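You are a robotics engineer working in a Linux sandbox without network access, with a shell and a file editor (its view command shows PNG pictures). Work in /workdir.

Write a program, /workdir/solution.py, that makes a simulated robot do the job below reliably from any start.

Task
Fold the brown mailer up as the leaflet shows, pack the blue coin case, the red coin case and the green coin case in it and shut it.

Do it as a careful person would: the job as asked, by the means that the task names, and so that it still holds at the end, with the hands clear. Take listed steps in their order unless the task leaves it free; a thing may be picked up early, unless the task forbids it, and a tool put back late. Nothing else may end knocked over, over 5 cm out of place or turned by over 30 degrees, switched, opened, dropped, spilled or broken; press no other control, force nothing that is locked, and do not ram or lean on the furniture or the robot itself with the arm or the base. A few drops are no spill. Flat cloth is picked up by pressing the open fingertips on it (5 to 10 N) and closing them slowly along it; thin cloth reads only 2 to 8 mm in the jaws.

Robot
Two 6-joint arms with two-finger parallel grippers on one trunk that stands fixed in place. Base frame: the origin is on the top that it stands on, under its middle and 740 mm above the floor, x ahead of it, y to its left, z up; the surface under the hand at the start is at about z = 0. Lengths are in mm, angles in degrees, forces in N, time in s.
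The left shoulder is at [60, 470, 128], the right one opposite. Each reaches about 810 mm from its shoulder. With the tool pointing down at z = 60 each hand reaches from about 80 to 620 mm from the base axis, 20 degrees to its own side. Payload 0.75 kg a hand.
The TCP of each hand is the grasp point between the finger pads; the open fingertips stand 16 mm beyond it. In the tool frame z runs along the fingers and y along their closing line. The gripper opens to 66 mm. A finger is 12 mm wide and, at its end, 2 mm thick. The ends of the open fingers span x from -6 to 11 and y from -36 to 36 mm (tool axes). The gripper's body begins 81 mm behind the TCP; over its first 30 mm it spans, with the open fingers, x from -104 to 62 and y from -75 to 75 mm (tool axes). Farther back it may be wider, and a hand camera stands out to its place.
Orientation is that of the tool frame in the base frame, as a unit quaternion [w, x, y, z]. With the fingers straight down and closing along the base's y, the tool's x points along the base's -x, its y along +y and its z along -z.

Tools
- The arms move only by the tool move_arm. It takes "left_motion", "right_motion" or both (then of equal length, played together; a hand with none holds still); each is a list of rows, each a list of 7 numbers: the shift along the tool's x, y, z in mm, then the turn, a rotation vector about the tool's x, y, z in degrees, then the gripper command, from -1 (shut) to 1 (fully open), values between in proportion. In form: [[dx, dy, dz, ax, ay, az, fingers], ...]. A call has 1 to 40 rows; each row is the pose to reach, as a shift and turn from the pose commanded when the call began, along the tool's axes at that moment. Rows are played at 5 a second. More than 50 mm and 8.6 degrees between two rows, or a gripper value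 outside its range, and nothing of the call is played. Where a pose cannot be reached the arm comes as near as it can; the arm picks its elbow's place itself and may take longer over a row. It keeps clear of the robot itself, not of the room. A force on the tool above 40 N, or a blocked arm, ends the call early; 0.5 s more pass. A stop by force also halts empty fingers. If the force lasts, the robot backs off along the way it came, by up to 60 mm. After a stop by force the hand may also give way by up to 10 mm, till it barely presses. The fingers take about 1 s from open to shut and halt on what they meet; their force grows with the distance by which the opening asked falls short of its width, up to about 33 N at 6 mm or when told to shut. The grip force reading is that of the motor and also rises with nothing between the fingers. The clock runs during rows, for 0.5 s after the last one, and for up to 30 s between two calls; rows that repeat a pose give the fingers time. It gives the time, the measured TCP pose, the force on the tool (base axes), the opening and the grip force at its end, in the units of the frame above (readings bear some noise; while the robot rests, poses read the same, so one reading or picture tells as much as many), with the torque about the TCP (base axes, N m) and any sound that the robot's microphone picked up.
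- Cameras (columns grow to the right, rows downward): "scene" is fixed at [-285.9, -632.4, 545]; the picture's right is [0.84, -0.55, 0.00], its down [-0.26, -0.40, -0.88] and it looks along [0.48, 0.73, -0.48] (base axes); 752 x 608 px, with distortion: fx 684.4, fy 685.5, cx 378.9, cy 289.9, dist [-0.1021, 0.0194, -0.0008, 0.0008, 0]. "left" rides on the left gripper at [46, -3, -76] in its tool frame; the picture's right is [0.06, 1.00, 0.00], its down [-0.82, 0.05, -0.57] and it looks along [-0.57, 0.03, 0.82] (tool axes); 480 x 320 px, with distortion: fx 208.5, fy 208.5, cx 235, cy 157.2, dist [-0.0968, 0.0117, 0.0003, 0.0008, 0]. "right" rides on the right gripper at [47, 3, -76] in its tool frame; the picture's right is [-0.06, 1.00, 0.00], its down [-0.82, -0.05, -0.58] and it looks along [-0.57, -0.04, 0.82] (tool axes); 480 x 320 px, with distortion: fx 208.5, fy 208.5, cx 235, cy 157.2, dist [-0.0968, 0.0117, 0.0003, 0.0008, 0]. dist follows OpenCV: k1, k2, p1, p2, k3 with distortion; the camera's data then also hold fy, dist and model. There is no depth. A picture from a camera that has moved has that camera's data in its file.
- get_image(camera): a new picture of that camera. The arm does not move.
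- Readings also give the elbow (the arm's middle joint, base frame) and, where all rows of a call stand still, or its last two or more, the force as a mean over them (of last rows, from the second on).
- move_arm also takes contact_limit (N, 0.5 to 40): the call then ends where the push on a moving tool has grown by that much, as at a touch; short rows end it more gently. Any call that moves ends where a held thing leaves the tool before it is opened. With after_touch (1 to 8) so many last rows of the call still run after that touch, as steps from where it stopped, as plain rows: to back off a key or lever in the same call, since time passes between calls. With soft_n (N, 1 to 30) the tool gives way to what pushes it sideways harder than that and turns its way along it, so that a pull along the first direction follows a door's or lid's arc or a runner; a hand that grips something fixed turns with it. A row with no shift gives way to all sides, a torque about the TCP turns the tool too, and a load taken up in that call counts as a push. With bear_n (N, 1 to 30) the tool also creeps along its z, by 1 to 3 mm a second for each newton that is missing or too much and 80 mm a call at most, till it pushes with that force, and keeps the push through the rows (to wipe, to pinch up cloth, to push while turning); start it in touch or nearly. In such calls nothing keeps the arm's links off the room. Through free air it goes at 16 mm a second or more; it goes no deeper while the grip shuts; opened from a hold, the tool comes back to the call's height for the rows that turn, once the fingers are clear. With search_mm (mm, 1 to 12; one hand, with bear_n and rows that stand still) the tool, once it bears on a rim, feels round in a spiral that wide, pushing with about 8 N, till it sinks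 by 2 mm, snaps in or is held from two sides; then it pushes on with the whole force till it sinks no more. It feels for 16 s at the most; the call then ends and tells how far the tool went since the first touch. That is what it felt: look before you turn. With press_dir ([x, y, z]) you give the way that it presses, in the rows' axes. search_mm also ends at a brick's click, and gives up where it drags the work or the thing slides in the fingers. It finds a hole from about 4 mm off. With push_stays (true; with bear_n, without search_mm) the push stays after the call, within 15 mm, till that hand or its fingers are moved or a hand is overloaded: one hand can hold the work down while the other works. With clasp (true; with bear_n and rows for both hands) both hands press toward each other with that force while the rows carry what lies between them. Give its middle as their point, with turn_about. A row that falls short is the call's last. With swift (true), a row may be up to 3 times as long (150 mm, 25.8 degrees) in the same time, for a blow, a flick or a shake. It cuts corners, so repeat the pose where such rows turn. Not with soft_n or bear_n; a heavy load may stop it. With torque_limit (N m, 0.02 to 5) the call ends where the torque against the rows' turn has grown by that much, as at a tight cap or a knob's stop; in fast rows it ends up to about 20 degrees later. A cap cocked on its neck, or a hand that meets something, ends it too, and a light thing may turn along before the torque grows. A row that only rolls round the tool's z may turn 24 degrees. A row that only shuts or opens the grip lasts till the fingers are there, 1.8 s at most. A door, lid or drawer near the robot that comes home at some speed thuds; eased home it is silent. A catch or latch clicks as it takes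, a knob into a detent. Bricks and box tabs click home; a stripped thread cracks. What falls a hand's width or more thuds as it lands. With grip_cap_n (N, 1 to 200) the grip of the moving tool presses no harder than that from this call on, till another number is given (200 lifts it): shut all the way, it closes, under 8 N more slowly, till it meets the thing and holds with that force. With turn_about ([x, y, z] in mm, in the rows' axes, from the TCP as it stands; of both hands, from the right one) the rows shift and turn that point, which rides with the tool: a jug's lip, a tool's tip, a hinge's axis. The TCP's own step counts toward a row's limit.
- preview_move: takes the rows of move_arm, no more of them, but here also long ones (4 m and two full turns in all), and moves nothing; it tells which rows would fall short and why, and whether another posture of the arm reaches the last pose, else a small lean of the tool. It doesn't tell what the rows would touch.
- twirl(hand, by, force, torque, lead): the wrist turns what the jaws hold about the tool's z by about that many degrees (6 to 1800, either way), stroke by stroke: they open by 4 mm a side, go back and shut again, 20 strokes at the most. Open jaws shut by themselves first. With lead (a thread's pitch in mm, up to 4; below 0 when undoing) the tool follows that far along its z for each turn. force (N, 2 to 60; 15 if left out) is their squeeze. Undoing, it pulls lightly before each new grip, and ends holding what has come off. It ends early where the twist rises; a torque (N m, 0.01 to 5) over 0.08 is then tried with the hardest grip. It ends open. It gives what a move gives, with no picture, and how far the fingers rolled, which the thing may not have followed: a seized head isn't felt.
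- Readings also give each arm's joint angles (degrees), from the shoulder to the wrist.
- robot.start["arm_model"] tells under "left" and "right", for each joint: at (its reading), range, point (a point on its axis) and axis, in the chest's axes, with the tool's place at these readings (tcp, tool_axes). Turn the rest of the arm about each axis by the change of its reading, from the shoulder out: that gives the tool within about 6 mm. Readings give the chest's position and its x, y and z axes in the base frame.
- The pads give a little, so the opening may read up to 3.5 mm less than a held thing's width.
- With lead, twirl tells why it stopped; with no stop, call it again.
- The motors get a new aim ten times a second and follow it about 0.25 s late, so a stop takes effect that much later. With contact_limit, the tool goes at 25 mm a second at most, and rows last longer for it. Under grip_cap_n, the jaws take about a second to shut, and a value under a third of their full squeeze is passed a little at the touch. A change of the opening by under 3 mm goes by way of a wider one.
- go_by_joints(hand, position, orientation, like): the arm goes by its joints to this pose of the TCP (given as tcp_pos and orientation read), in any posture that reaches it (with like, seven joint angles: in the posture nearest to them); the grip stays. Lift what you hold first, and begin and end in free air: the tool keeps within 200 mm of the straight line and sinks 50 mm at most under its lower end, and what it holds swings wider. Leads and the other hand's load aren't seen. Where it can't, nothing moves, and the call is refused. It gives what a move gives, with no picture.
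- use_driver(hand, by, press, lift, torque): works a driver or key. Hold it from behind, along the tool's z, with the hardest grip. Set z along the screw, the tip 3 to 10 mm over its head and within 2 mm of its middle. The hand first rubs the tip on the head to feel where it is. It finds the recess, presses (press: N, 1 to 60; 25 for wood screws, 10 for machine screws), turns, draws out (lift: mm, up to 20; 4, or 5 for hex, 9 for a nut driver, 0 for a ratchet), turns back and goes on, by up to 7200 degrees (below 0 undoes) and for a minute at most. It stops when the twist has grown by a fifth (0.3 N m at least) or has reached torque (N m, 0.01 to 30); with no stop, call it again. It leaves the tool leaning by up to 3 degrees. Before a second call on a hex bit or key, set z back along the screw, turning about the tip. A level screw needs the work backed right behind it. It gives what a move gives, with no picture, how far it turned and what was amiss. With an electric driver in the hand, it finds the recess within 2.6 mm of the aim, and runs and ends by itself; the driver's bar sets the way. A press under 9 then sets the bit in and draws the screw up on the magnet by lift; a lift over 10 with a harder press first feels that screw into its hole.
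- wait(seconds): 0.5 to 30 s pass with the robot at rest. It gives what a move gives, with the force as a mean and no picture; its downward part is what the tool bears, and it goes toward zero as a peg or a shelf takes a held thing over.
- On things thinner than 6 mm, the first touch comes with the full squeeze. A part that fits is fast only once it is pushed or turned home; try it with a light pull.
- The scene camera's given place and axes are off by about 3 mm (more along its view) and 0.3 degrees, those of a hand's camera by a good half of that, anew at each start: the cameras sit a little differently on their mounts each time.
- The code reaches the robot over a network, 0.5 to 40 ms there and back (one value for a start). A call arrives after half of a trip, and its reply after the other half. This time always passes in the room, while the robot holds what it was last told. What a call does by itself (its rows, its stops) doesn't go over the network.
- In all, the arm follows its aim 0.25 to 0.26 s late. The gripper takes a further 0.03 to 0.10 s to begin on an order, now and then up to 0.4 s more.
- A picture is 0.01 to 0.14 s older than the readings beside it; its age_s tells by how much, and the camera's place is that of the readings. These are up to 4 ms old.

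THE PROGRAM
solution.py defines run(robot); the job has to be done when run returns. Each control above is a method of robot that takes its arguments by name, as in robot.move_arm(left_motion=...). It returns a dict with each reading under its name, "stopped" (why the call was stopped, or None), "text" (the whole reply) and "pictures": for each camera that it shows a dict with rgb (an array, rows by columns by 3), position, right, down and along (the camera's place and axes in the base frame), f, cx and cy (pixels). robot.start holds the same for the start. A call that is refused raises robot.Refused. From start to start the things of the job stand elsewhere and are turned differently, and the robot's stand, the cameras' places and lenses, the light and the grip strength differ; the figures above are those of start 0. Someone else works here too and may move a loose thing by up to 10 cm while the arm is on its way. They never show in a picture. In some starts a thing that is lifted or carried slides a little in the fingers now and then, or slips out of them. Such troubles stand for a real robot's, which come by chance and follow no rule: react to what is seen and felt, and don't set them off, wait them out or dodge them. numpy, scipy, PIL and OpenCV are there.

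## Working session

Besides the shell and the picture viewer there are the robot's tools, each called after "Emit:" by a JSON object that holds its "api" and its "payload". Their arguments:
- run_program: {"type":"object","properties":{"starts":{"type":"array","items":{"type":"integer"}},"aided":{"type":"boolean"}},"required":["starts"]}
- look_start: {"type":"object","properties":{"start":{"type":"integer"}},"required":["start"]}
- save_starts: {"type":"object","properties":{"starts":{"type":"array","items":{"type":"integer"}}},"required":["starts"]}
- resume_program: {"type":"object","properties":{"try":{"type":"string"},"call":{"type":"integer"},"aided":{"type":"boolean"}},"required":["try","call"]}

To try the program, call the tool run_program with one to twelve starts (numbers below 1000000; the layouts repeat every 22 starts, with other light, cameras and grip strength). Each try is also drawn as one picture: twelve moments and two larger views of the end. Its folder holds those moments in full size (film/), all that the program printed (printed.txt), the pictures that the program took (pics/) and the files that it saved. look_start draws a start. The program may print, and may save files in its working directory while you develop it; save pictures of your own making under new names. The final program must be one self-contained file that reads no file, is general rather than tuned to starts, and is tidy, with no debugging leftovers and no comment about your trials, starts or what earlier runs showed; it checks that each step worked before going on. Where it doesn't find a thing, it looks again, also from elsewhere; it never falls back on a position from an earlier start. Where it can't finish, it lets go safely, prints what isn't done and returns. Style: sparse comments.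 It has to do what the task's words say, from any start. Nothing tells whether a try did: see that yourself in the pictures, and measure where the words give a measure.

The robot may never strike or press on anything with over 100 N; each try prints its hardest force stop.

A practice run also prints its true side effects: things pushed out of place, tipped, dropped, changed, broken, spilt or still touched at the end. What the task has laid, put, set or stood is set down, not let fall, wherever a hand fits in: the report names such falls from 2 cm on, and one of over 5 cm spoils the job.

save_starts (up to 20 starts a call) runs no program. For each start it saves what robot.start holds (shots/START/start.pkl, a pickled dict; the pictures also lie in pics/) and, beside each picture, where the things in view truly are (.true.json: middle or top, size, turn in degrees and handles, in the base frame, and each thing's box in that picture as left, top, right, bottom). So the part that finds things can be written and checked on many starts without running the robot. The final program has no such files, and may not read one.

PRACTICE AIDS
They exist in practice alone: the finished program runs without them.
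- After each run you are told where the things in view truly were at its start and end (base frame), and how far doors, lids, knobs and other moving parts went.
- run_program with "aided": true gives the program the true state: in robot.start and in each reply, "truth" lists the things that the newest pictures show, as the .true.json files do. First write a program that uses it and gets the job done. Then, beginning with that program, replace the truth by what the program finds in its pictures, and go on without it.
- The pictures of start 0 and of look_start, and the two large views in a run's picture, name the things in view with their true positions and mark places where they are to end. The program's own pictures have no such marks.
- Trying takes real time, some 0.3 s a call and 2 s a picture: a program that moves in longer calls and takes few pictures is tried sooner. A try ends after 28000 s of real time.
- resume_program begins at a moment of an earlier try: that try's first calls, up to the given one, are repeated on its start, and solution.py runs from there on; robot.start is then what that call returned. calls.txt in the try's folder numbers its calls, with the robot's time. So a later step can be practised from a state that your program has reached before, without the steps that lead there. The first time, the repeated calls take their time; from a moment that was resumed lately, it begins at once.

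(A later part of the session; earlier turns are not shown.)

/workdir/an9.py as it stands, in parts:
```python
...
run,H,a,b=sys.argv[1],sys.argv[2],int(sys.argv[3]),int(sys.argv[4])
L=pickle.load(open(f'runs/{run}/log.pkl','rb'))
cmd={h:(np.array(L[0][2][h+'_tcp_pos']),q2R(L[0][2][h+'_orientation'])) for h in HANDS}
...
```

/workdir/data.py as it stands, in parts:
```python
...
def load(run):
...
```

```bash
cd /workdir && cat pv.py ed.py last.sh all.sh; tail -n 30 runs/052_start1/notes.txt | cut -c1-330; echo; tail -n 16 runs/049_start7/notes.txt | cut -c1-330; ls runs | tail -20
```

```text
"""pv.py RUN n1,n2,... [scale] [cols]: logged pictures with the estimate drawn in (n or n- for plain)"""
from tv import *
import glob
ims=[];labs=[]
for arg in sys.argv[1].split('+'):
    run,ns=arg.split(':'); d=glob.glob(f'/workdir/runs/{run}')[0]; log=pickle.load(open(d+'/log.pkl','rb')); marks=pickle.load(open(d+'/marks.pkl','rb'))
    n0=int([l for l in open(d+'/notes.txt') if l.startswith('==')][0].split()[2])
    for n in ns.split(','):
        plain=n.endswith('-'); n=int(n.rstrip('-')); name,kw,r=log[n-n0]; last=[l[2] for l in log[:n-n0] if l[0]!='get_image'][-1]
        s=Shot(kw['camera'],r['pictures'][kw['camera']],last); m=next(m for m in marks if m[0]>=n); T=Tracker()
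        sc=float(sys.argv[2]) if len(sys.argv)>2 else 1
        if s.name=='scene': sc*=.64
        ims.append(cv2.resize(s.cam.rgb,None,fx=sc,fy=sc,interpolation=cv2.INTER_AREA) if plain else overlay(T,s,m[2],sc=sc)); labs.append(f'{run} {n} {s.name} {m[1][:20]}')
sheet(ims,int(sys.argv[3]) if len(sys.argv)>3 else 3,labels=labs)
"""Tiny patch helper: from ed import *; sub(file, old, new)"""
def sub(f,a,b,n=1):
    p=f'/workdir/src/{f}.py'; s=open(p).read(); assert s.count(a)>=1 and (n==0 or s.count(a)==n),(s.count(a),a); open(p,'w').write(s.replace(a,b))
def cut(f,a,b,new):
    p=f'/workdir/src/{f}.py'; s=open(p).read(); i=s.index(a); j=s.index(b,i+1); open(p,'w').write(s[:i]+new+s[j:])
#!/bin/bash
cd /workdir; R=$(ls -dt runs/*/ | head -1); ln -sfn /workdir/$R last; date +%T; echo $R; cut -c1-260 last/notes.txt | tail -${1:-80}
#!/bin/bash
# all.sh N [pattern]: notes of the last N runs
cd /workdir; date +%T; for R in $(ls -d runs/*/ | sort | tail -$1); do echo "### $R"; grep -E "${2:-.}" $R/notes.txt | cut -c1-${3:-220}; done; ln -sfn /workdir/$R last
[278] take_side<to_lid [136 125 61] d[-8.9 0.4 0.2] | l miss[0.2 -0.2 4.6] F[0 0 -0] g33.8 q=36/0.77 
== left_wing 280 392.9 856
[283] wing<left_wing [215 147 3] d[-7.7 -0.7 0.3] Rtop=78 q=75/0.71 
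[285] wing 90 [215 147 3] d[-5.7 -0.7 -0.7] Lwing=94 lid=11 | l miss[-1.2 1.3 -1.2] F[5 2 -2] g59.9 | r miss[-0.5 -0.2 0 ] F[-1 -0 11] g8.0
[288] wing held [215 147 3] d[-6.7 -0.7 0.3] back=88 Lwing=172 lid=2 | l miss[-0.3 -1.1 -0.4] F[-4 3 1] g9.7 | r miss[-0.2 -0.3 0 ] F[-2 1 10] g8.0
[291] need<wing<left_wing [214 147 4] d[-7.6 -1.3 0.9] Lwing=100!95 lid=6 q=80/0.66  14 12 12
== right_wing 291 410.6 900
[297] take_side<right_wing [215 147 3] d[-7.7 -0.7 0.4] Lwing=100!95 Rinner=102 q=51/0.74 
[302] wing<right_wing [215 148 3] d[-7.8 0.5 0.2] Lwing=100!95 q=88/0.63 
[304] wing 90 [215 148 3] d[-6.8 0.5 1.2] Rinner=100 Rwing=88 | l miss[0.7 1.9 -0.2] F[-4 3 15] g8.3 | r miss[0.2 -1.3 -0.4] F[-3 -9 2] g60.0
[307] wing held [215 148 3] d[-7.8 0.5 0.2] Rwing=170 | l miss[1.1 2 -0.1] F[-2 3 15] g8.3 | r miss[3.3 -1.1 -0.7] F[-3 -7 2] g10.0
[310] need<wing<right_wing [215 149 3] d[-7.8 1.6 -0 ] Lwing=100!96 Rwing=98 q=78/0.68  14 12 9
== to_closing 310 440.2 970
[315] to_closing [192 126 -19] d[-7.4 0.5 0.6] Lwing=100!96 q=81/0.68 
[317] backstop [192 126 -19] d[-8.4 0.5 0.6] | l miss[-0.6 1.9 -0.2] F[-3 2 14] g8.3 | r miss[-0.4 -0.6 0.6] F[5 14 -4] g50.1
== tuck 319 453.2 1000
[321] tuck [191 126 -19] d[-6.9 -0.2 -0.1] Lwing=100!96 q=90/0.64 
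[326] tuck held [191 126 -19] d[-8.9 3.8 -1.1] tuck=96 | l miss[-1.2 -1.1 0.4] F[-2 4 4] g2.2 | r miss[0.2 -0.7 5 ] F[5 12 -2] g50.0
[329] need<tuck [192 124 -19] d[-7 2.4 -0.7] Lwing=100!96 lid=7 tuck=53 | r miss[-0.5 -0.7 5.5] F[3 10 -2] g49.8 q=105/0.70  22 14 11
== close 329 470.4 1036
[331] close [191 124 -18] d[-7.8 2.4 0.1] Lwing=100!96 | r miss[-0.6 -0.6 6.3] F[2 7 -2] g49.8 q=53/0.70 
[333] closing 1 [191 124 -18] lid=25 tuck=80 | l miss[-0.9 -0 3.4] F[6 -5 4] g49.9 | r miss[-0.7 -0.6 6.8] F[2 8 -1] g50.0
[335] closing 2 [191 124 -18] lid=49 tuck=92 | l miss[-2.1 0.2 2.5] F[1 -4 4] g50.0 | r miss[-0.7 -0.6 6.9] F[3 7 -1] g50.1
[337] closing 3 [191 124 -18] lid=68 tuck=89 | l miss[-2.5 -1.4 1 ] F[-5 -1 7] g50.0 | r miss[2.2 -0.5 7.2] F[4 6 -2] g50.1
[339] closing 4 [191 124 -18] back=90 front=91 lid=79 tuck=82 | l miss[-1.4 -0.6 -1.2] F[-2 2 4] g49.9 | r miss[3.3 -0.8 7.1] F[4 5 -2] g50.1
== press_lid 339 481.1 1066
[342] pressed [191 124 -18] lid=86 tuck=46 | l miss[1.3 -1.7 3 ] F[-6 7 8] g64.4 | r miss[0.8 -0.9 8.1] F[2 5 -2] g50.1
[349] need<press_lid [195 120 -20] front=91!87 Lwing=100!90 lid=53 Rwing=98!90 tuck=49!90 | l miss[1.6 -0.6 4.6] F[0 -1 -2] g64.4 | r miss[0.4 1.9 5.3] F[1 6 -4] g50.1 q=153/0.66  8 22 6
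ERROR Stuck('the lid crease did not fold') press_lid:1323 need:787
[352] error [195 120 -20] d[-8.5 1.9 0 ] | l miss[1.6 -0.6 4.6] F[0 -1 -2] g64.4 | r miss[0.4 1.9 5.3] F[1 6 -4] g50.1

       l tip [-32.1  -1.7  69.5] miss [ 0.3 -2.2  3.6] F [ 0.5 -1.5  7.1] gap 49.9 shift [ 0.   0.  -3.1]
       r tip [ 70.3 -17.6  44.2] miss [ 0.3 -0.6  6.8] F [ 2.9  4.9 -2.4] gap 49.5 shift [ 6.  -3.5 -7.1]
== press_lid 400 465.1
[403] rolled t=466.7 [200.0, 128.0, 2.0] -109.0 0 back=88.2 front=85.9 Louter=89.6 Ltop=77.8 lid=76.1 Rback ear=89.5 Rfront ear=89.5 Rwing=99.9 Router=89.6 Rtop=79.3 tuck=95.8
       l tip [-30.8  -0.4  69.8] miss [ 0.8 -0.1  1.7] F [-4.8  5.8  2.6] gap 51.3 shift [ 0.   0.  -3.1]
       r tip [ 69.7 -17.5  44.4] miss [-0.3 -0.4  7. ] F [ 3.4  4.6 -0.7] gap 49.5 shift [ 6.  -3.5 -7.1]
[406] pressed t=468.2 [198.0, 129.0, 2.0] -109.0 0 back=88.3 front=85.9 Linner=101.4 Louter=89.6 Ltop=77.8 lid=90.9 Rback ear=89.5 Rfront ear=89.5 Rinner=99.9 Rwing=99.9 Router=89.6 Rtop=79.3 tuck=87.8
       l tip [-39.9   0.6  54.4] miss [1.8 0.9 0.4] F [-1.9  4.6  2.1] gap 65.2 shift [ 0.   0.  -3.1]
       r tip [ 68.7 -17.5  44.9] miss [-1.3 -0.5  7.5] F [ 1.8  4.6 -1.4] gap 49.5 shift [ 6.  -3.5 -7.1]
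[410] eased t=476.3 [198.0, 129.0, 2.0] -109.0 0 back=88.3 front=85.8 Linner=101.4 Louter=89.6 Ltop=77.8 lid=91.8 Rback ear=89.5 Rfront ear=89.5 Rinner=99.9 Rwing=99.9 Router=89.6 Rtop=79.3 tuck=87.0
       l tip [-40.4   0.1  71.7] miss [ 1.3  0.3 -0.3] F [ 0.2  0.6 -5.6] gap 64.5 shift [ 0.   0.  -3.1]
       r tip [ 67.8 -17.2  46.3] miss [-2.2 -0.1  8.9] F [ 0.7  3.3 -0.9] gap 49.5 shift [ 6.  -3.5 -7.1]
[416] done t=489.4 [198.0, 129.0, 2.0] -109.0 0 back=88.3 front=85.8 Linner=101.4 Louter=89.6 Ltop=77.8 lid=91.8 Rback ear=89.5 Rfront ear=89.5 Rinner=99.9 Rwing=99.9 Router=89.6 Rtop=79.3 tuck=87.0
       l tip [-39.4  -2.3 144.9] miss [ 2.4 -2.   2.9] F [ 1.2 -1.6 -2. ] gap 64.5 shift [ 0.   0.  -3.1]
       r tip [106.7 -30.8  77.3] miss [ 0.9 -1.7  7.2] F [ 2.1  5.2 -1.9] gap 49.5 shift [ 6.  -3.5 -7.1]
== end 416 489.4
050_start10
050_start12
050_start13
050_start14
050_start17
050_start2
050_start3
050_start4
050_start8
050_start9
051_start0
051_start1
051_start4
051_start7
052_start1
052_start10
052_start2
052_start5
052_start7
052_start8
```

```bash
cd /workdir && python3 pv.py 052_start1:331,333-,335-,337-,339-,342-,347,348,349 1 3
```

```text
Traceback (most recent call last):
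  File "/workdir/pv.py", line 10, in <module>
    s=Shot(kw['camera'],r['pictures'][kw['camera']],last); m=next(m for m in marks if m[0]>=n); T=Tracker()
           ~~^^^^^^^^^^
KeyError: 'camera'
```

View /workdir/v/a.png

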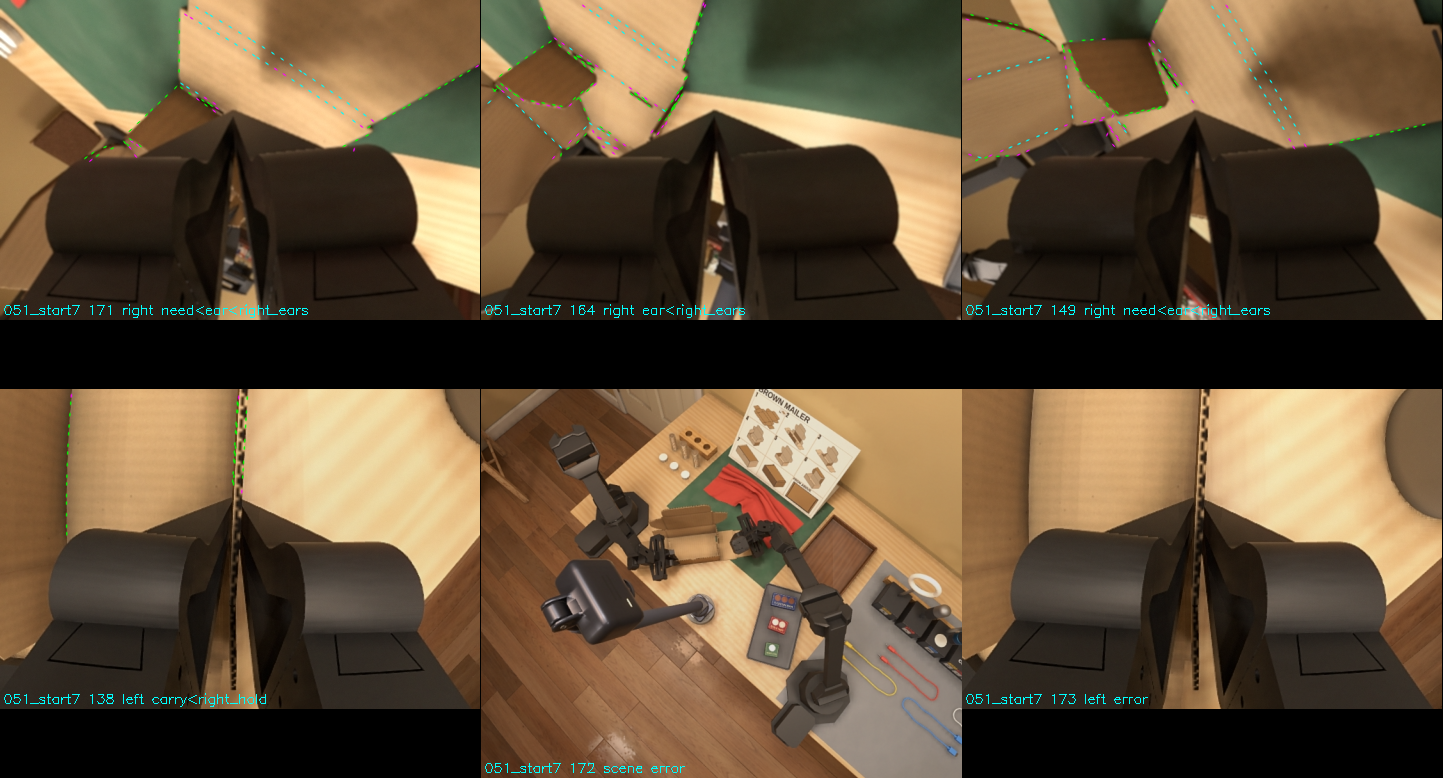

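```bash
cd /workdir && python3 - <<'E'
import pickle
log=pickle.load(open('runs/052_start1/log.pkl','rb'))
print([(i,l[1]['camera'][0]) for i,l in enumerate(log) if l[0]=='get_image' and i>318])
E
python3 pv.py 052_start1:331,333-,335-,337-,339-,342-,348,349,350- 1 3
```

```text
[(321, 'l'), (326, 'l'), (329, 'l'), (331, 'l'), (333, 'l'), (335, 'l'), (337, 'l'), (339, 'l'), (342, 'l'), (348, 'l'), (349, 'r'), (350, 's'), (351, 'l'), (352, 'r')]
```

View /workdir/v/a.png

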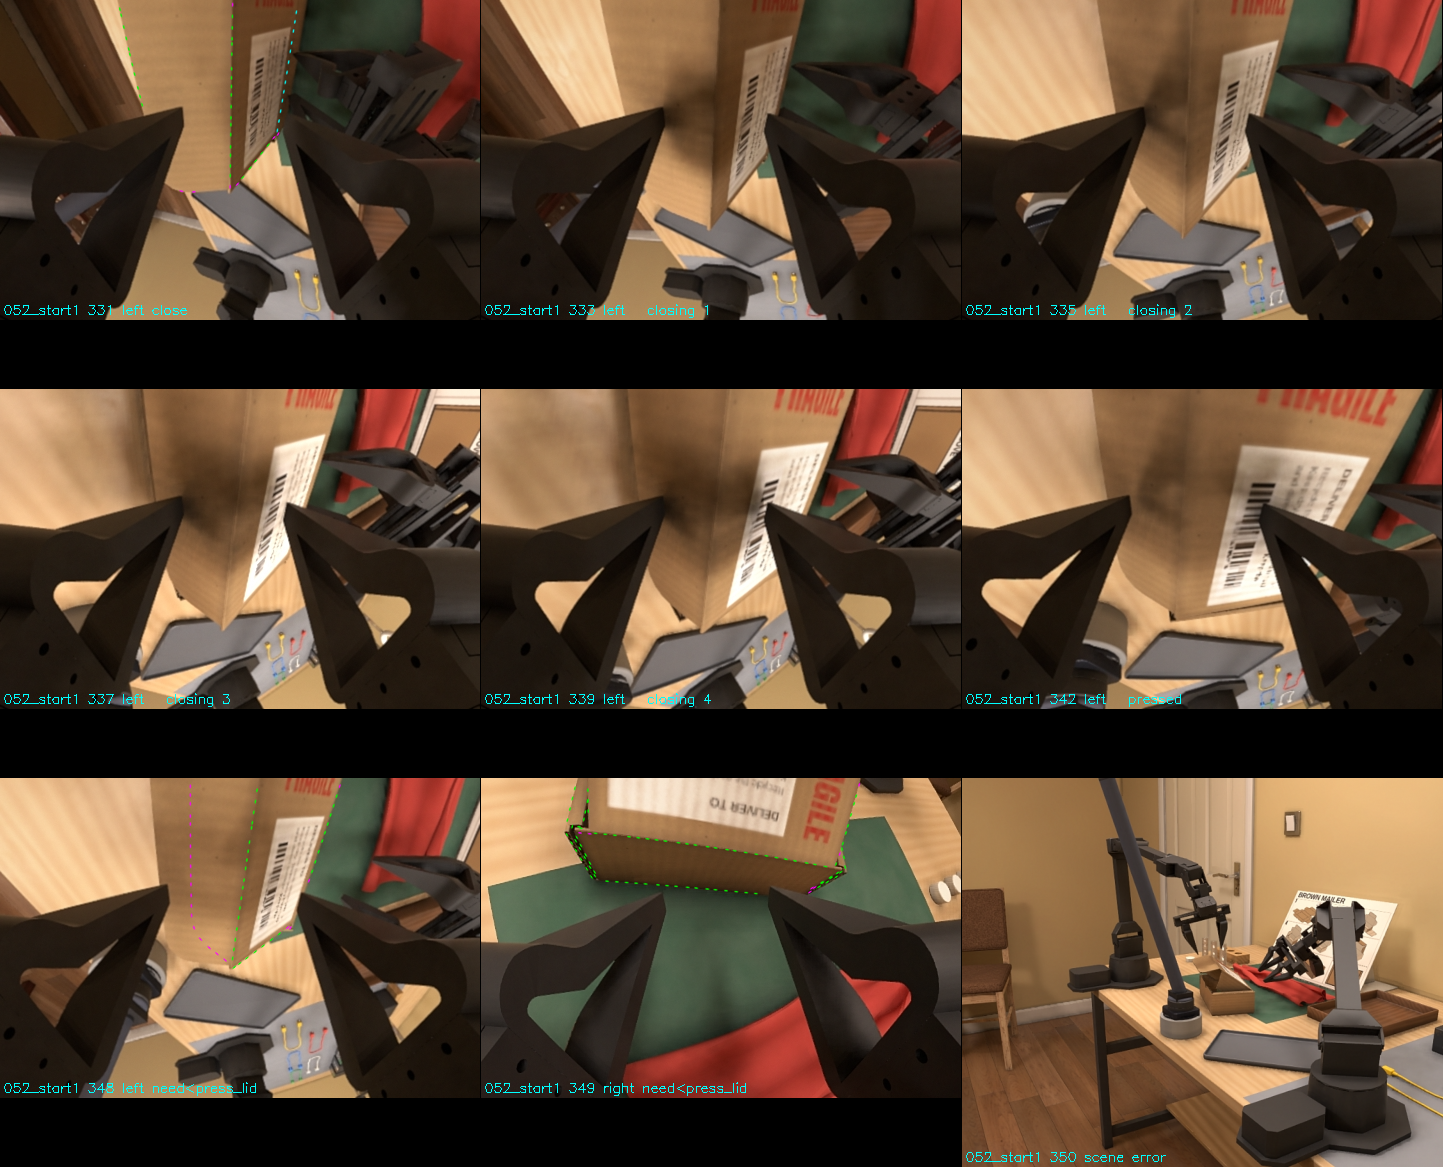

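```bash
cd /workdir && head -n 32 runs/052_start7/notes.txt | cut -c1-230; echo; sed -n 8,24p runs/052_start5/notes.txt | cut -c1-230; python3 - <<'E'
import pickle
log=pickle.load(open('runs/052_start7/log.pkl','rb'))
print([(i,l[1]['camera'][0]) for i,l in enumerate(log) if l[0]=='get_image' and i<70])
E
```

```text
== survey 0 0.0 0
[4] survey [125 151 5] d[-2.3 1.4 0.3] q=186/0.67  32 3 21 -4 31
[6] survey [125 151 5] d[-2.3 1.1 -0.1] q=191/0.65 
[8] survey [125 152 5] d[-1.9 1.5 0.1] q=163/0.66 
[11] survey [126 150 6] d[-0.7 0.2 0.6] q=150/0.63 
[13] survey [126 149 5] d[-1.4 -1.3 0.4] q=193/0.60 
      edge -66.0 cloth -5.25 [-0.1  0.4 -0.1  0.6  0.3 -0.4] [ 0.1  0.4  0.2 -1.1  1.   1.9]
== free_of_cloth 13 22.1 41
      touch left -2.8 -4.0 [ 2.7 -3.  11.5]
      touch right -1.0 -1.0 [1.5 4.8 7.1]
      weak (51, np.float64(0.23248464865281437))
[32] free_of_cloth [52 165 3] d[-8.8 -5.9 -0.2] | r miss[27.9 -5.4 0.3] F[ 7 -14 18] g0.2 q=172/0.58 
[34] free_of_cloth [27 185 -7] d[-4.4 -20.3 0.9] | r miss[28.3 -0.3 0.9] F[10 -17 19] g0.2 q=45/0.71 
== lay_out 39 50.0 195
[41] lay_out [26 207 -11] d[-1.5 -2.4 0.5] q=179/0.65 
== front_wall 41 54.0 202
      touch right 0.0 -5.5 [2.8 3.6 9.5]
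[53] front_wall [25 206 -11] d[-2.2 -3.5 0.4] q=227/0.56 
[55] begun [25 206 -11] d[-2.2 -2.5 0.4] tilt 2 back=2 front=13 | l miss[-2.2 0.8 -2.3] F[-8 -7 -7] g50.4 | r miss[-1.7 1.5 1.3] F[1 10 17] g0.2
[58] held [25 206 -11] d[-4.2 -1.5 0.4] back=0 front=142 Lfe=-17 Rfe=-17 | l miss[-1.2 -0.8 2.5] F[-3 5 12] g25.9 | r miss[0.3 0.3 -0.1] F[0 4 15] g0.2
[62] need<front_wall [26 204 -11] d[-2.6 -3.6 0.2] front=83 Lfe=-3 Rfe=-3 q=237/0.62  36 18 24
== to_station 62 81.5 267
[70] to_station [54 195 21] d[-0.8 -2.3 0.2] tilt 1 front=89 q=105/0.71 
== crease_back 70 92.6 299
      touch right -1.6 -7.0 [ 0.7 -1.8  8. ]
[82] top [54 195 21] d[-8.8 -7.3 1.2] tilt 29 back=28 front=80 Router=2 | l miss[-3.9 1.6 0.2] F[-8 -7 -0] g1.9 | r miss[0.1 2.1 -0.2] F[-1 -1 15] g0.2
== back_wall 88 110.9 353
[94] back_wall [53 196 21] d[-3.3 -1.5 0.2] back=8 front=83 Router=-0 q=276/0.57 
[96] under [53 196 21] d[-3.3 -1.5 0.2] back=14 lid=3 | l miss[-1.4 1 -2.6] F[1 -1 -4] g49.9 | r miss[-2.1 -0.6 -1.4] F[4 6 16] g0.2
[100] lid held [53 196 21] d[-2.3 -1.5 0.2] back=37 lid=22 Rbe=-5 tuck=3 | l miss[-1.7 1.2 2 ] F[5 2 1] g26.3 | r miss[-2.3 -0.8 -1.4] F[3 5 14] g0.2
[104] need<back_wall [52 196 21] d[-2.7 -1.6 0.3] back=80 lid=10 Rbe=-1 tuck=2!5 q=254/0.62  38 18 19
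== press_back 104 138.7 513

== free_of_cloth 13 23.0 44
      touch left -0.6 -2.5 [-0.4  0.8  7.5]
      touch right 4.1 2.0 [0.8 2.3 7.6]
      weak (115, np.float64(0.3119857401124494))
[29] free_of_cloth [53 248 2] d[-9.5 -4.2 -0.4] | r miss[22 -6.2 -0.2] F[10 15 11] g0.0 q=128/0.59 
      weak (141, np.float64(0.44864279560640535))
[33] free_of_cloth [52 255 0] d[-10 -3.9 0.5] | r miss[18.5 -4.9 -0.5] F[5 4 6] g0.0 q=123/0.60 
[35] free_of_cloth [17 264 -3] d[-44.2 0.5 -2.5] | r miss[20.9 -1 -1 ] F[ 8 -13 13] g0.0 q=126/0.48 
== lay_out 40 50.7 197
      weak (154, np.float64(0.29295754952678127))
[44] lay_out [58 259 -3] d[-0.8 -5.3 0.5] q=366/0.59  43 -11 -32 -42 -49 44 41 -19 -17 -44 44 38 30 39 -45
      touch left 2.3 2.0 [-0.9  0.4  9.4]
   # 48 left hand out of reach, approached as far as the arm can: row 1 (row 1: the arm would meet the robot's body; short by 7.0 mm and 1.0 degrees)
ERROR Stuck('out of reach') lay_out:904 hold:812 press:654 bear:659 follow:627 play:690
[51] error [58 259 -3] d[-1.8 -4.3 0.5] | l miss[0 0 0] F[-3 2 18] g0.1 | r miss[-2.9 -2.5 0.2] F[2 3 -0] g64.2
[(4, 'l'), (6, 'l'), (8, 'l'), (11, 'r'), (13, 'r'), (30, 'r'), (31, 'l'), (32, 's'), (34, 'r'), (41, 'l'), (52, 'r'), (53, 'l'), (55, 'l'), (58, 'l'), (61, 'l'), (62, 'r')]
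```

```bash
cd /workdir && python3 pv.py 052_start7:6,30,31,32-,34,41,52-,53-,62- 1 3; ls runs/052_start7 runs/052_start7/film
```

```text
runs/052_start7:
calls.txt
film
film.png
log.pkl
marks.pkl
notes.txt
pics
printed.txt
snap_back_wall.pkl
snap_crease_back.pkl
snap_free_of_cloth.pkl
snap_front_wall.pkl
snap_lay_out.pkl
snap_press_back.pkl
snap_right_ears.pkl
snap_right_hold.pkl
snap_right_wall.pkl
snap_survey.pkl
snap_to_station.pkl
solution.py

runs/052_start7/film:
00_0s.png
01_22s.png
02_39s.png
03_54s.png
04_72s.png
05_92s.png
06_115s.png
07_141s.png
08_171s.png
09_200s.png
10_224s.png
11_246s.png
```

View /workdir/v/a.png

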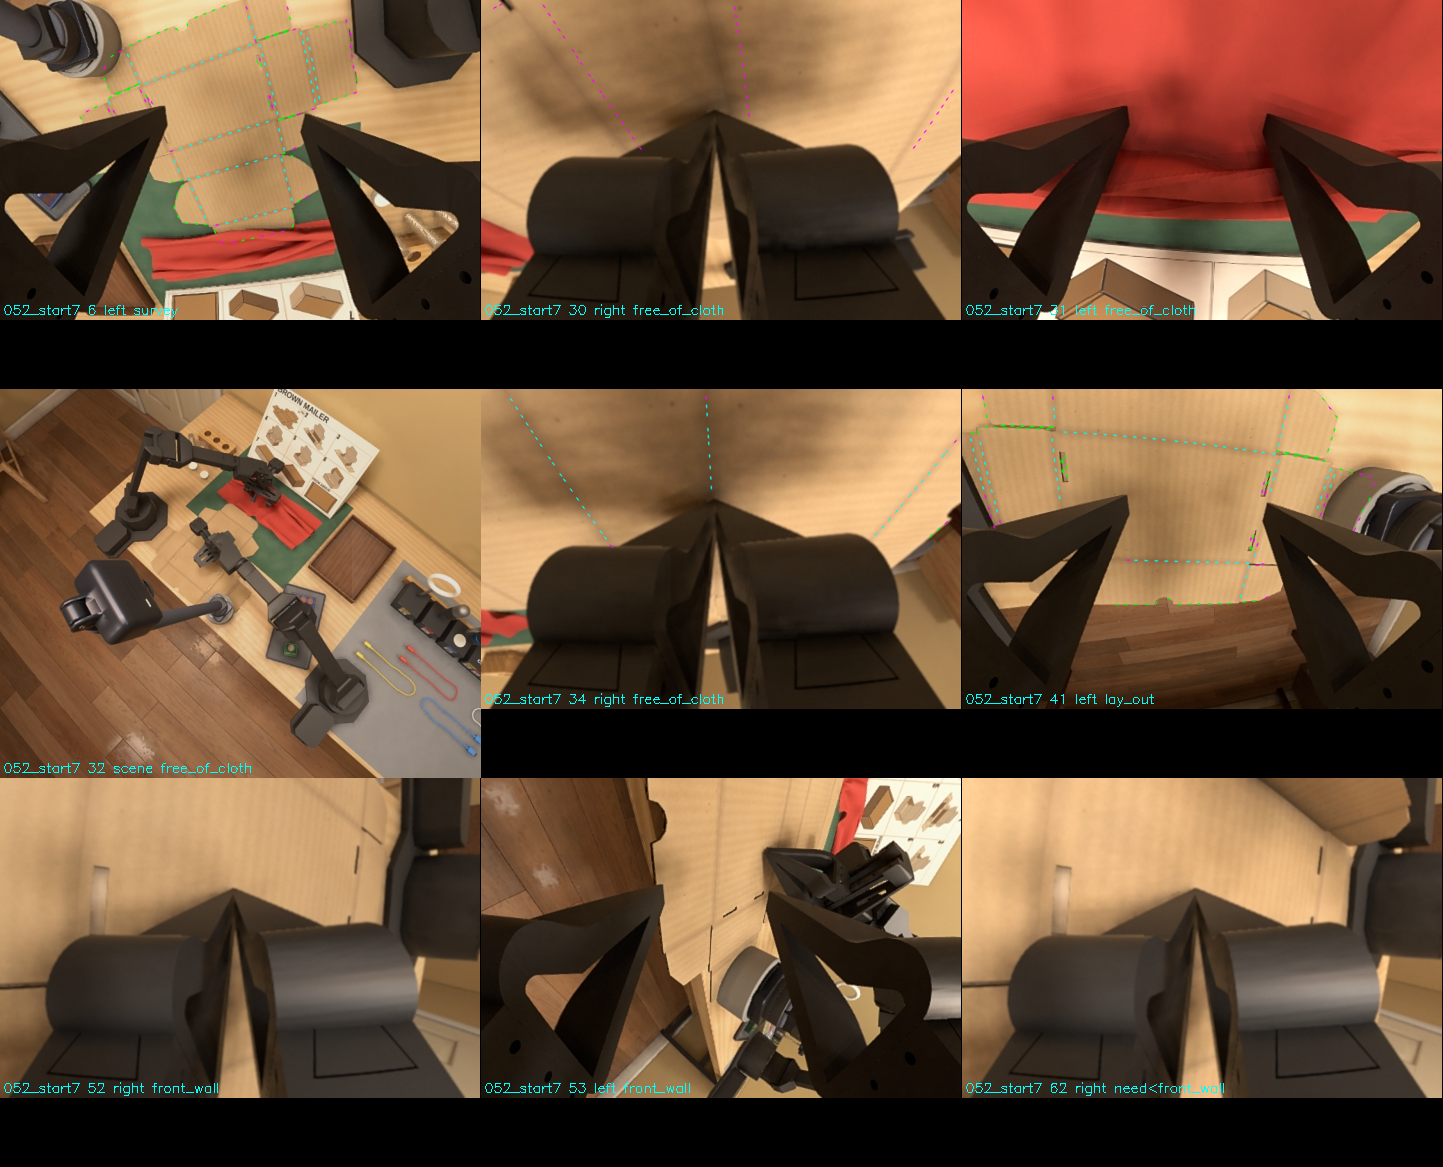

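View /workdir/runs/052_start7/film.png

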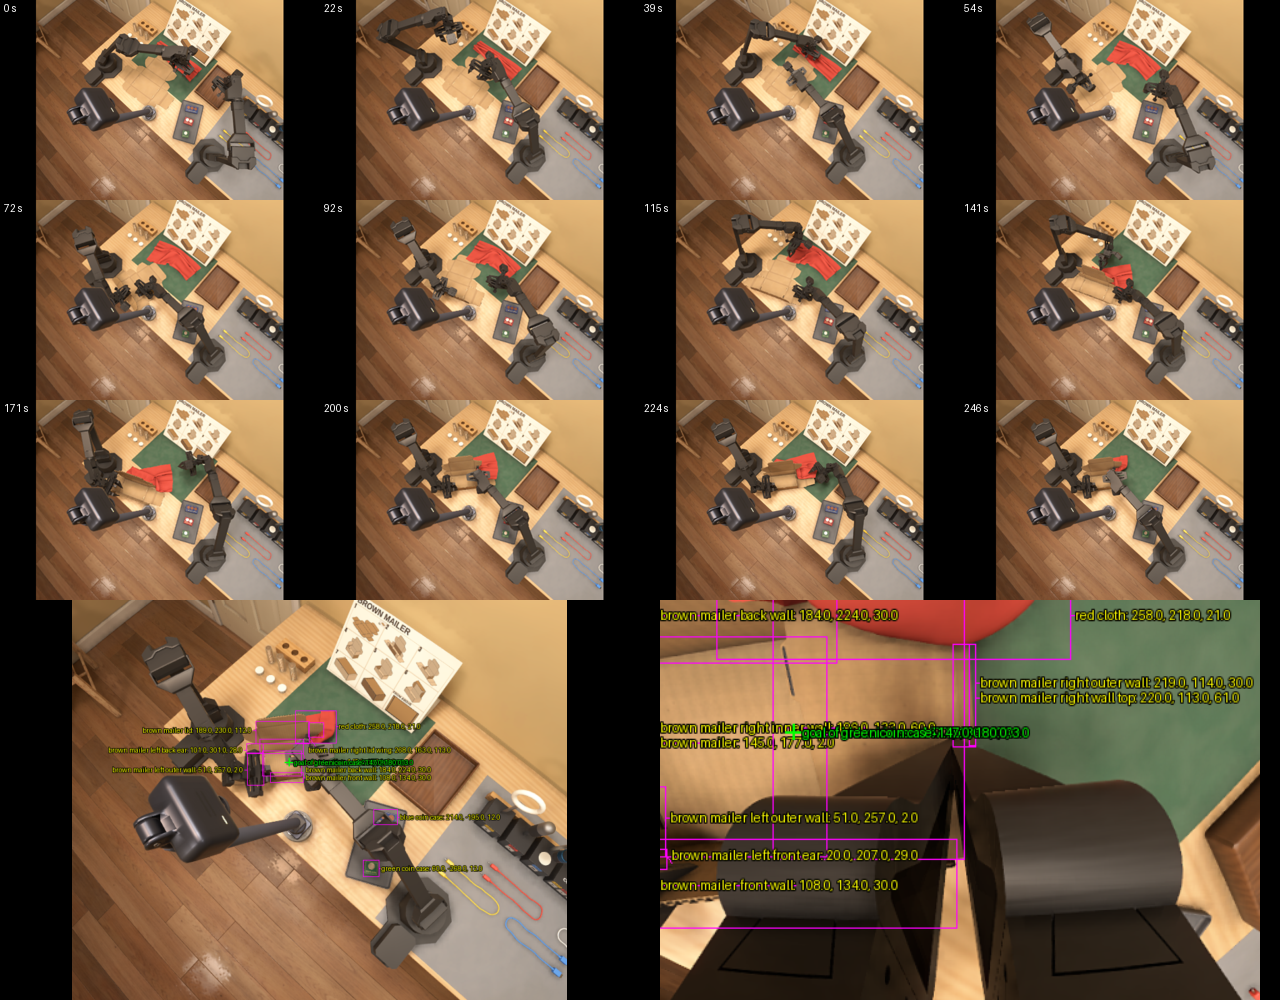

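```bash
cd /workdir && sed -n 32,70p runs/052_start7/notes.txt | cut -c1-200; cat runs/052_start7/printed.txt | tail -5
```

```text
== press_back 104 138.7 513
[107] press_back [52 196 21] d[-2.5 -0.6 0.3] tuck=2!5 q=198/0.58 
[110] back held [52 196 21] d[-1.5 0.4 -0.7] back=148 front=65 lid=16 Rbe=-28 | l miss[0.5 -0.5 3.4] F[5 8 10] g0.0 | r miss[-2.5 -1.5 -1.3] F[1 2 15] g0.2
[114] need<press_back [50 195 22] d[-3.6 -1 -0.1] back=91 front=66!80 Lbe=-12 lid=10!7 Rbe=-11 tuck=1!5 q=222/0.58  25 14 4
== right_hold 116 159.5 611
[121] right_hold [52 194 22] d[-1.9 -0.6 -0.4] front=66!85 tuck=1!5 q=121/0.63 
== right_ears 126 177.2 664
      weak (36, np.float64(0.4258839410291506))
[130] push<fold_till<ear<right_ears [150 192 39] d[-1.5 -1.5 -0.1] back=87 front=88 tuck=1!5 q=45/0.74 
[133] back ear held [150 192 39] d[-1.5 -1.5 -0.1] back=76 Rbe=154 | l miss[-0.7 -2 -0.2] F[1 3 16] g2.0 | r miss[1.1 -0.7 -0.2] F[-8 -8 1] g0.2
[136] fold_till<ear<right_ears [152 191 39] d[-1.3 -3.1 -0.2] Rbe=88 q=172/0.50  12 7 7
[140] right_ears [144 175 49] d[-1.1 -2 0.2] q=175/0.48 
[145] ear down [144 175 49] d[-2.1 -1 1.2] back=84 | l miss[1.4 0 0 ] F[2 0 10] g2.0 | r miss[1.8 0.8 4 ] F[12 6 1] g2.0
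[148] right_back<right_ears [143 173 48] d[-2.9 -2.5 0.5] q=180/0.54 
[150] push<fold_till<ear<right_ears [143 173 48] d[-3.1 -2.7 0.4] q=163/0.55 
[153] front ear held [143 173 48] d[-3.1 -2.7 -0.6] Rfe=163 | l miss[1.1 -0.1 -0.1] F[2 1 10] g2.0 | r miss[1.3 -2.3 1.1] F[-10 -5 -1] g0.0
[156] fold_till<ear<right_ears [144 173 48] d[-2.3 -2.8 -0.7] Rfe=93!89 q=177/0.54  17 11 11
== right_wall 156 217.8 851
      weak (143, np.float64(0.4251503306606974))
[160] side_wall<right_wall [144 173 48] d[-2.1 -2.6 -0.6] q=45/0.72 
[163] lifted [144 173 48] d[-0.1 -3.6 -0.6] tilt 5 Louter=3 | l miss[0.8 1 0.1] F[-6 -3 -3] g2.0 | r miss[-0.3 0.1 0.8] F[2 0 3] g59.9
      weak (141, np.float64(0.40941535366601406))
[168] side_wall<right_wall [144 174 49] d[1.1 -5.3 -0.2] Louter=1 Rfe=93!89 Rinner=4 Router=10!7 Rtop=5 q=45/0.73 
[171] need<side_wall<right_wall [144 174 50] d[-0.2 -3.6 0.7] Rbe=98!86 Rfe=93!90 Rinner=7 Router=81!83 Rtop=8!5 q=188/0.60  25 7 9
[173] rolled [144 174 50] d[-0.2 -3.6 0.7] Rbe=114 Rinner=14 Router=90 Rtop=52 | l miss[1.2 2 -0.4] F[4 5 8] g2.0 | r miss[-0.7 -0.6 8.2] F[8 2 3] g28.5
[175] astride [144 174 50] d[-0.2 -3.6 0.7] Rbe=98 Rinner=10 Router=79 Rtop=81 | l miss[1.1 1.8 -0.4] F[4 4 6] g2.0 | r miss[0.5 -1.1 0 ] F[11 8 1] g60.3
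[177] half down [144 174 50] d[-0.2 -3.6 0.7] back=79 Rbe=110 Rinner=34 Router=85 Rtop=67 | l miss[1.1 1.7 -0.4] F[3 4 8] g2.0 | r miss[3.6 6.3 24.7] F[-13 -5 14] g42.6
[180] squeezed [144 174 50] d[-0.2 -2.6 0.7] Rbe=99 Rinner=107 Router=88 Rtop=9 | l miss[1.3 1.1 -0.2] F[3 1 5] g2.0 | r miss[3.9 11.8 32.4] F[16 12 15] g24.1
[183] rocked [144 174 50] d[-0.2 -2.6 0.7] Rtop=13 | l miss[1.2 1.1 -0.3] F[3 3 7] g2.0 | r miss[3.4 9.3 34.5] F[-17 -7 21] g14.1
[186] rocked [144 174 50] d[-0.2 -2.6 0.7] Rbe=96 Rinner=98 Rtop=24 | l miss[1.3 1 -0.3] F[4 2 8] g2.0 | r miss[3.9 6.6 36.8] F[-18 -8 22] g8.2
[189] rocked [144 174 50] d[-1.2 -2.6 -0.3] Rbe=93 Rinner=35 Router=81 Rtop=69 | l miss[1.3 0.9 -0.3] F[3 2 8] g2.0 | r miss[5.3 3.6 36.6] F[-17 -8 21] g0.1
ERROR Stuck('the tabs did not click in') right_wall:1146 click_home:1101
[192] error [144 174 50] d[-1.2 -2.6 -0.3] | l miss[1.3 0.9 -0.3] F[3 2 8] g2.0 | r miss[5.3 3.6 36.6] F[-17 -8 21] g0.1
ERROR the tabs did not click in
```

```bash
cd /workdir && python3 - <<'E'
import pickle,cv2,numpy as np
for run in ('052_start7','051_start7','051_start0','052_start5'):
    log=pickle.load(open(f'runs/{run}/log.pkl','rb')); prev=None
    for i,l in enumerate(log[:125]):
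        for t in l[2].get('truth') or []:
            if 'cloth' in t['name']:
                s=(t.get('centre'),t.get('size'),t.get('yaw'))
                if prev is None or np.abs(np.subtract(s[0],prev[0])).max()>3: print(run,i,s); prev=s
ims=[cv2.imread(f'runs/052_start7/film/{n}') for n in ('01_22s.png','04_72s.png','05_92s.png','06_115s.png')]
print(ims[0].shape)
ims=[cv2.resize(i[60:330,200:520],None,fx=1.5,fy=1.5) for i in ims]
log=pickle.load(open('runs/052_start7/log.pkl','rb'))
p=[cv2.resize(log[n][2]['pictures']['left']['rgb'][...,::-1],(480,405)) for n in (93,96)]
cv2.imwrite('v/a.png',np.vstack([np.hstack(ims[:3]),np.hstack([ims[3]]+p)]))
E
```

```text
052_start7 0 ([432.0, 130.0, 10.0], None, None)
052_start7 29 ([421.0, 132.0, 7.0], None, None)
052_start7 33 ([417.0, 130.0, 7.0], None, None)
052_start7 35 ([431.0, 133.0, 7.0], None, None)
052_start7 36 ([432.0, 138.0, 7.0], None, None)
052_start7 95 ([420.0, 138.0, 10.0], None, None)
052_start7 97 ([363.0, 139.0, 32.0], None, None)
052_start7 98 ([139.0, 154.0, 28.0], None, None)
052_start7 101 ([188.0, 175.0, 11.0], None, None)
051_start7 0 ([432.0, 130.0, 10.0], None, None)
051_start7 31 ([417.0, 133.0, 6.0], None, None)
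051_start7 35 ([445.0, 133.0, 8.0], None, None)
051_start0 0 ([431.0, 130.0, 10.0], None, None)
051_start0 24 ([427.0, 133.0, 8.0], None, None)
051_start0 28 ([445.0, 131.0, 9.0], None, None)
052_start5 0 ([432.0, 180.0, 10.0], None, None)
052_start5 26 ([426.0, 179.0, 9.0], None, None)
052_start5 36 ([440.0, 178.0, 8.0], None, None)
(400, 640, 3)
```

View /workdir/v/a.png

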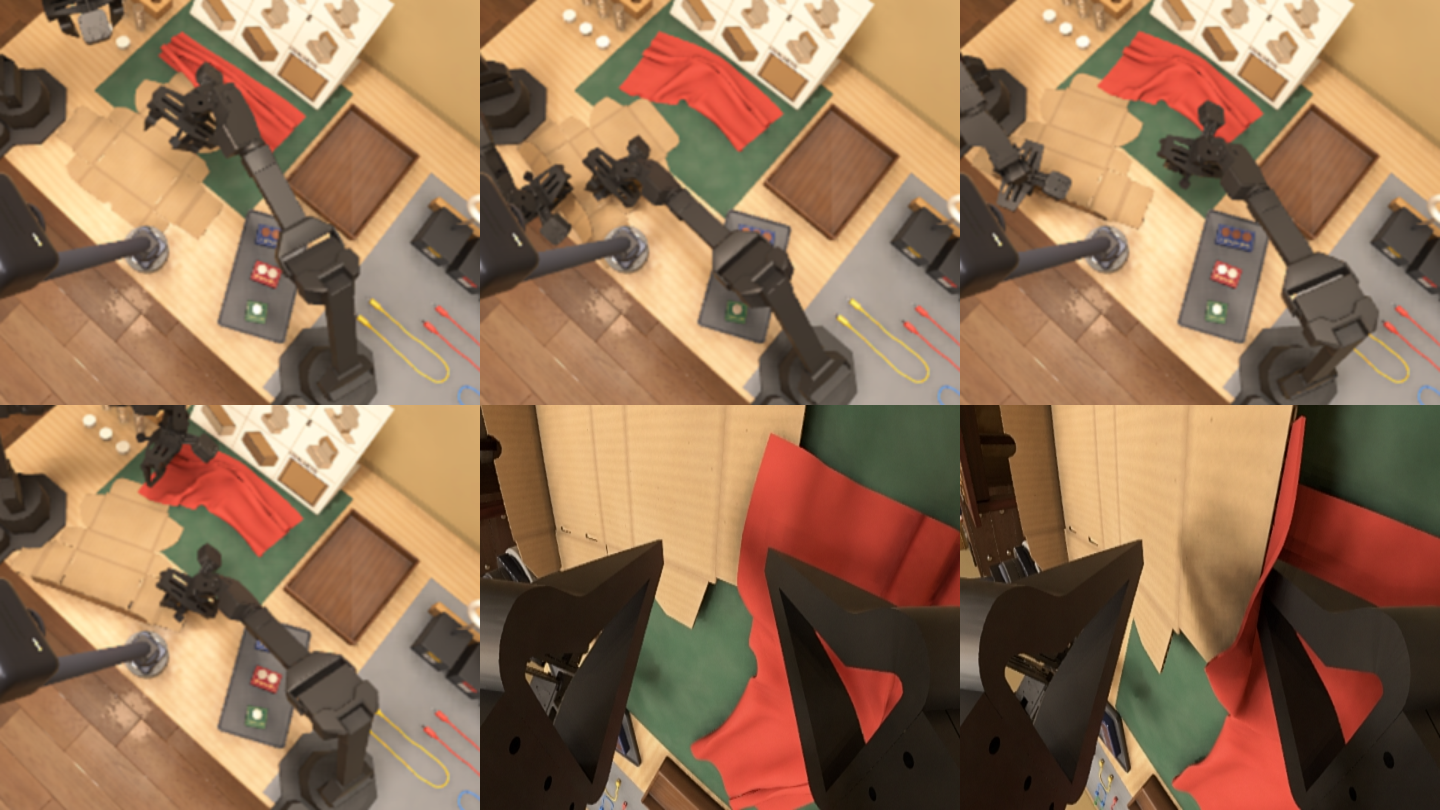

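```bash
cd /workdir && for s in 2 8 10; do grep -A8 "== left_wing" runs/052_start$s/notes.txt | cut -c1-200; done
```

```text
== left_wing 278 391.9 859
[281] wing<left_wing [220 149 3] d[-2.8 -3.1 0.2] Rinner=101!97 q=81/0.69 
[283] wing 90 [220 149 3] d[-0.8 -3.1 -0.8] Lwing=92 lid=11 | l miss[-0.2 1.1 0.1] F[7 1 -2] g59.9 | r miss[-1.7 0.2 0.5] F[-1 -3 9] g8.3
[286] wing held [220 149 3] d[-1.8 -3.1 0.2] back=88 Lwing=171 lid=5 | l miss[1 -0.6 -0.4] F[-4 4 1] g9.9 | r miss[-1.4 0.1 0.5] F[-1 -1 12] g8.2
[289] need<wing<left_wing [219 149 4] d[-3.7 -2.9 0.5] Linner=97!100 Lwing=100!43 Ltop=82!78 Rbe=90!94 Rinner=101!97 q=98/0.66  16 17 15
ERROR Stuck('the left wing crease did not fold') left_wing:1258 wing:1254 need:787
[292] error [219 149 4] d[-3.7 -2.9 0.5] | l miss[-0 -0.5 0.1] F[-1 -2 -5] g52.2 | r miss[-1.4 0.2 0.5] F[-2 -3 11] g8.2
== left_wing 278 383.1 850
[281] wing<left_wing [224 149 3] d[-0.9 1.1 -0.7] Rfe=90!92 Rinner=102!98 Rtop=78!81 green[-3 2 27 89 0] q=79/0.62 
[283] wing 90 [224 149 3] d[2.1 0.1 -1.7] Linner=97 Lwing=93 Ltop=82 lid=13 green[-2 2 27 -90 0] | l miss[-1.3 1.1 -0.1] F[5 2 -2] g59.8 | r miss[-1.5 -0.3 -0.1] F[-0 -3 11] g8.4
[286] wing held [224 149 3] d[-0.9 0.1 0.3] back=89 Lwing=172 lid=3 | l miss[-0.2 -0.6 0.6] F[-4 2 1] g9.4 | r miss[-1.2 -0.5 -0.1] F[-0 -4 10] g8.3
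[289] need<wing<left_wing [223 149 4] d[-1.5 -0.3 0.7] back=89!86 Linner=97!100 Lwing=100!42 Ltop=82!79 lid=6 Rbe=90!92 Rfe=90!92 Rinner=102!97 Rtop=78!81 q=88/0.62  11 12 10
ERROR Stuck('the left wing crease did not fold') left_wing:1258 wing:1254 need:787
[292] error [223 149 4] d[-1.5 -0.3 0.7] | l miss[0.7 0.3 0.9] F[1 -2 -5] g52.6 | r miss[-1.2 -0.5 -0.1] F[-0 -3 11] g8.3
== left_wing 278 389.3 870
[281] wing<left_wing [225 149 4] d[-1.7 2 0.7] q=86/0.65 
[283] wing 90 [225 149 4] d[0.3 1 -0.3] Linner=98 Lwing=94 lid=12 | l miss[-1.7 0.7 -1.2] F[7 0 -2] g59.5 | r miss[-0.8 0.2 -0 ] F[-1 -1 11] g8.2
[286] wing held [225 149 4] d[-0.7 1 0.7] back=88 Lwing=170 lid=4 | l miss[0.9 0.1 -0.6] F[-5 2 1] g10.4 | r miss[-0.6 0 -0 ] F[-1 -1 11] g8.2
[289] need<wing<left_wing [224 149 4] d[-2.2 0.8 1 ] Lwing=99!48 lid=6 q=88/0.65  15 15 11
ERROR Stuck('the left wing crease did not fold') left_wing:1258 wing:1254 need:787
[292] error [224 149 4] d[-2.2 0.8 1 ] | l miss[0.5 -0.6 0.3] F[1 -2 -6] g52.6 | r miss[-0.6 0.1 -0 ] F[-2 -2 11] g8.2
```

```bash
cd /workdir && python3 pv.py 052_start2:281,289,292-+052_start10:289+052_start1:310,297,315,321,279- 1 3 || python3 pv.py 052_start2:281,289,292-+052_start10:289+052_start1:310,297,315,321,278 1 3
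```

```text
Traceback (most recent call last):
  File "/workdir/pv.py", line 10, in <module>
    s=Shot(kw['camera'],r['pictures'][kw['camera']],last); m=next(m for m in marks if m[0]>=n); T=Tracker()
           ~~^^^^^^^^^^
KeyError: 'camera'
```

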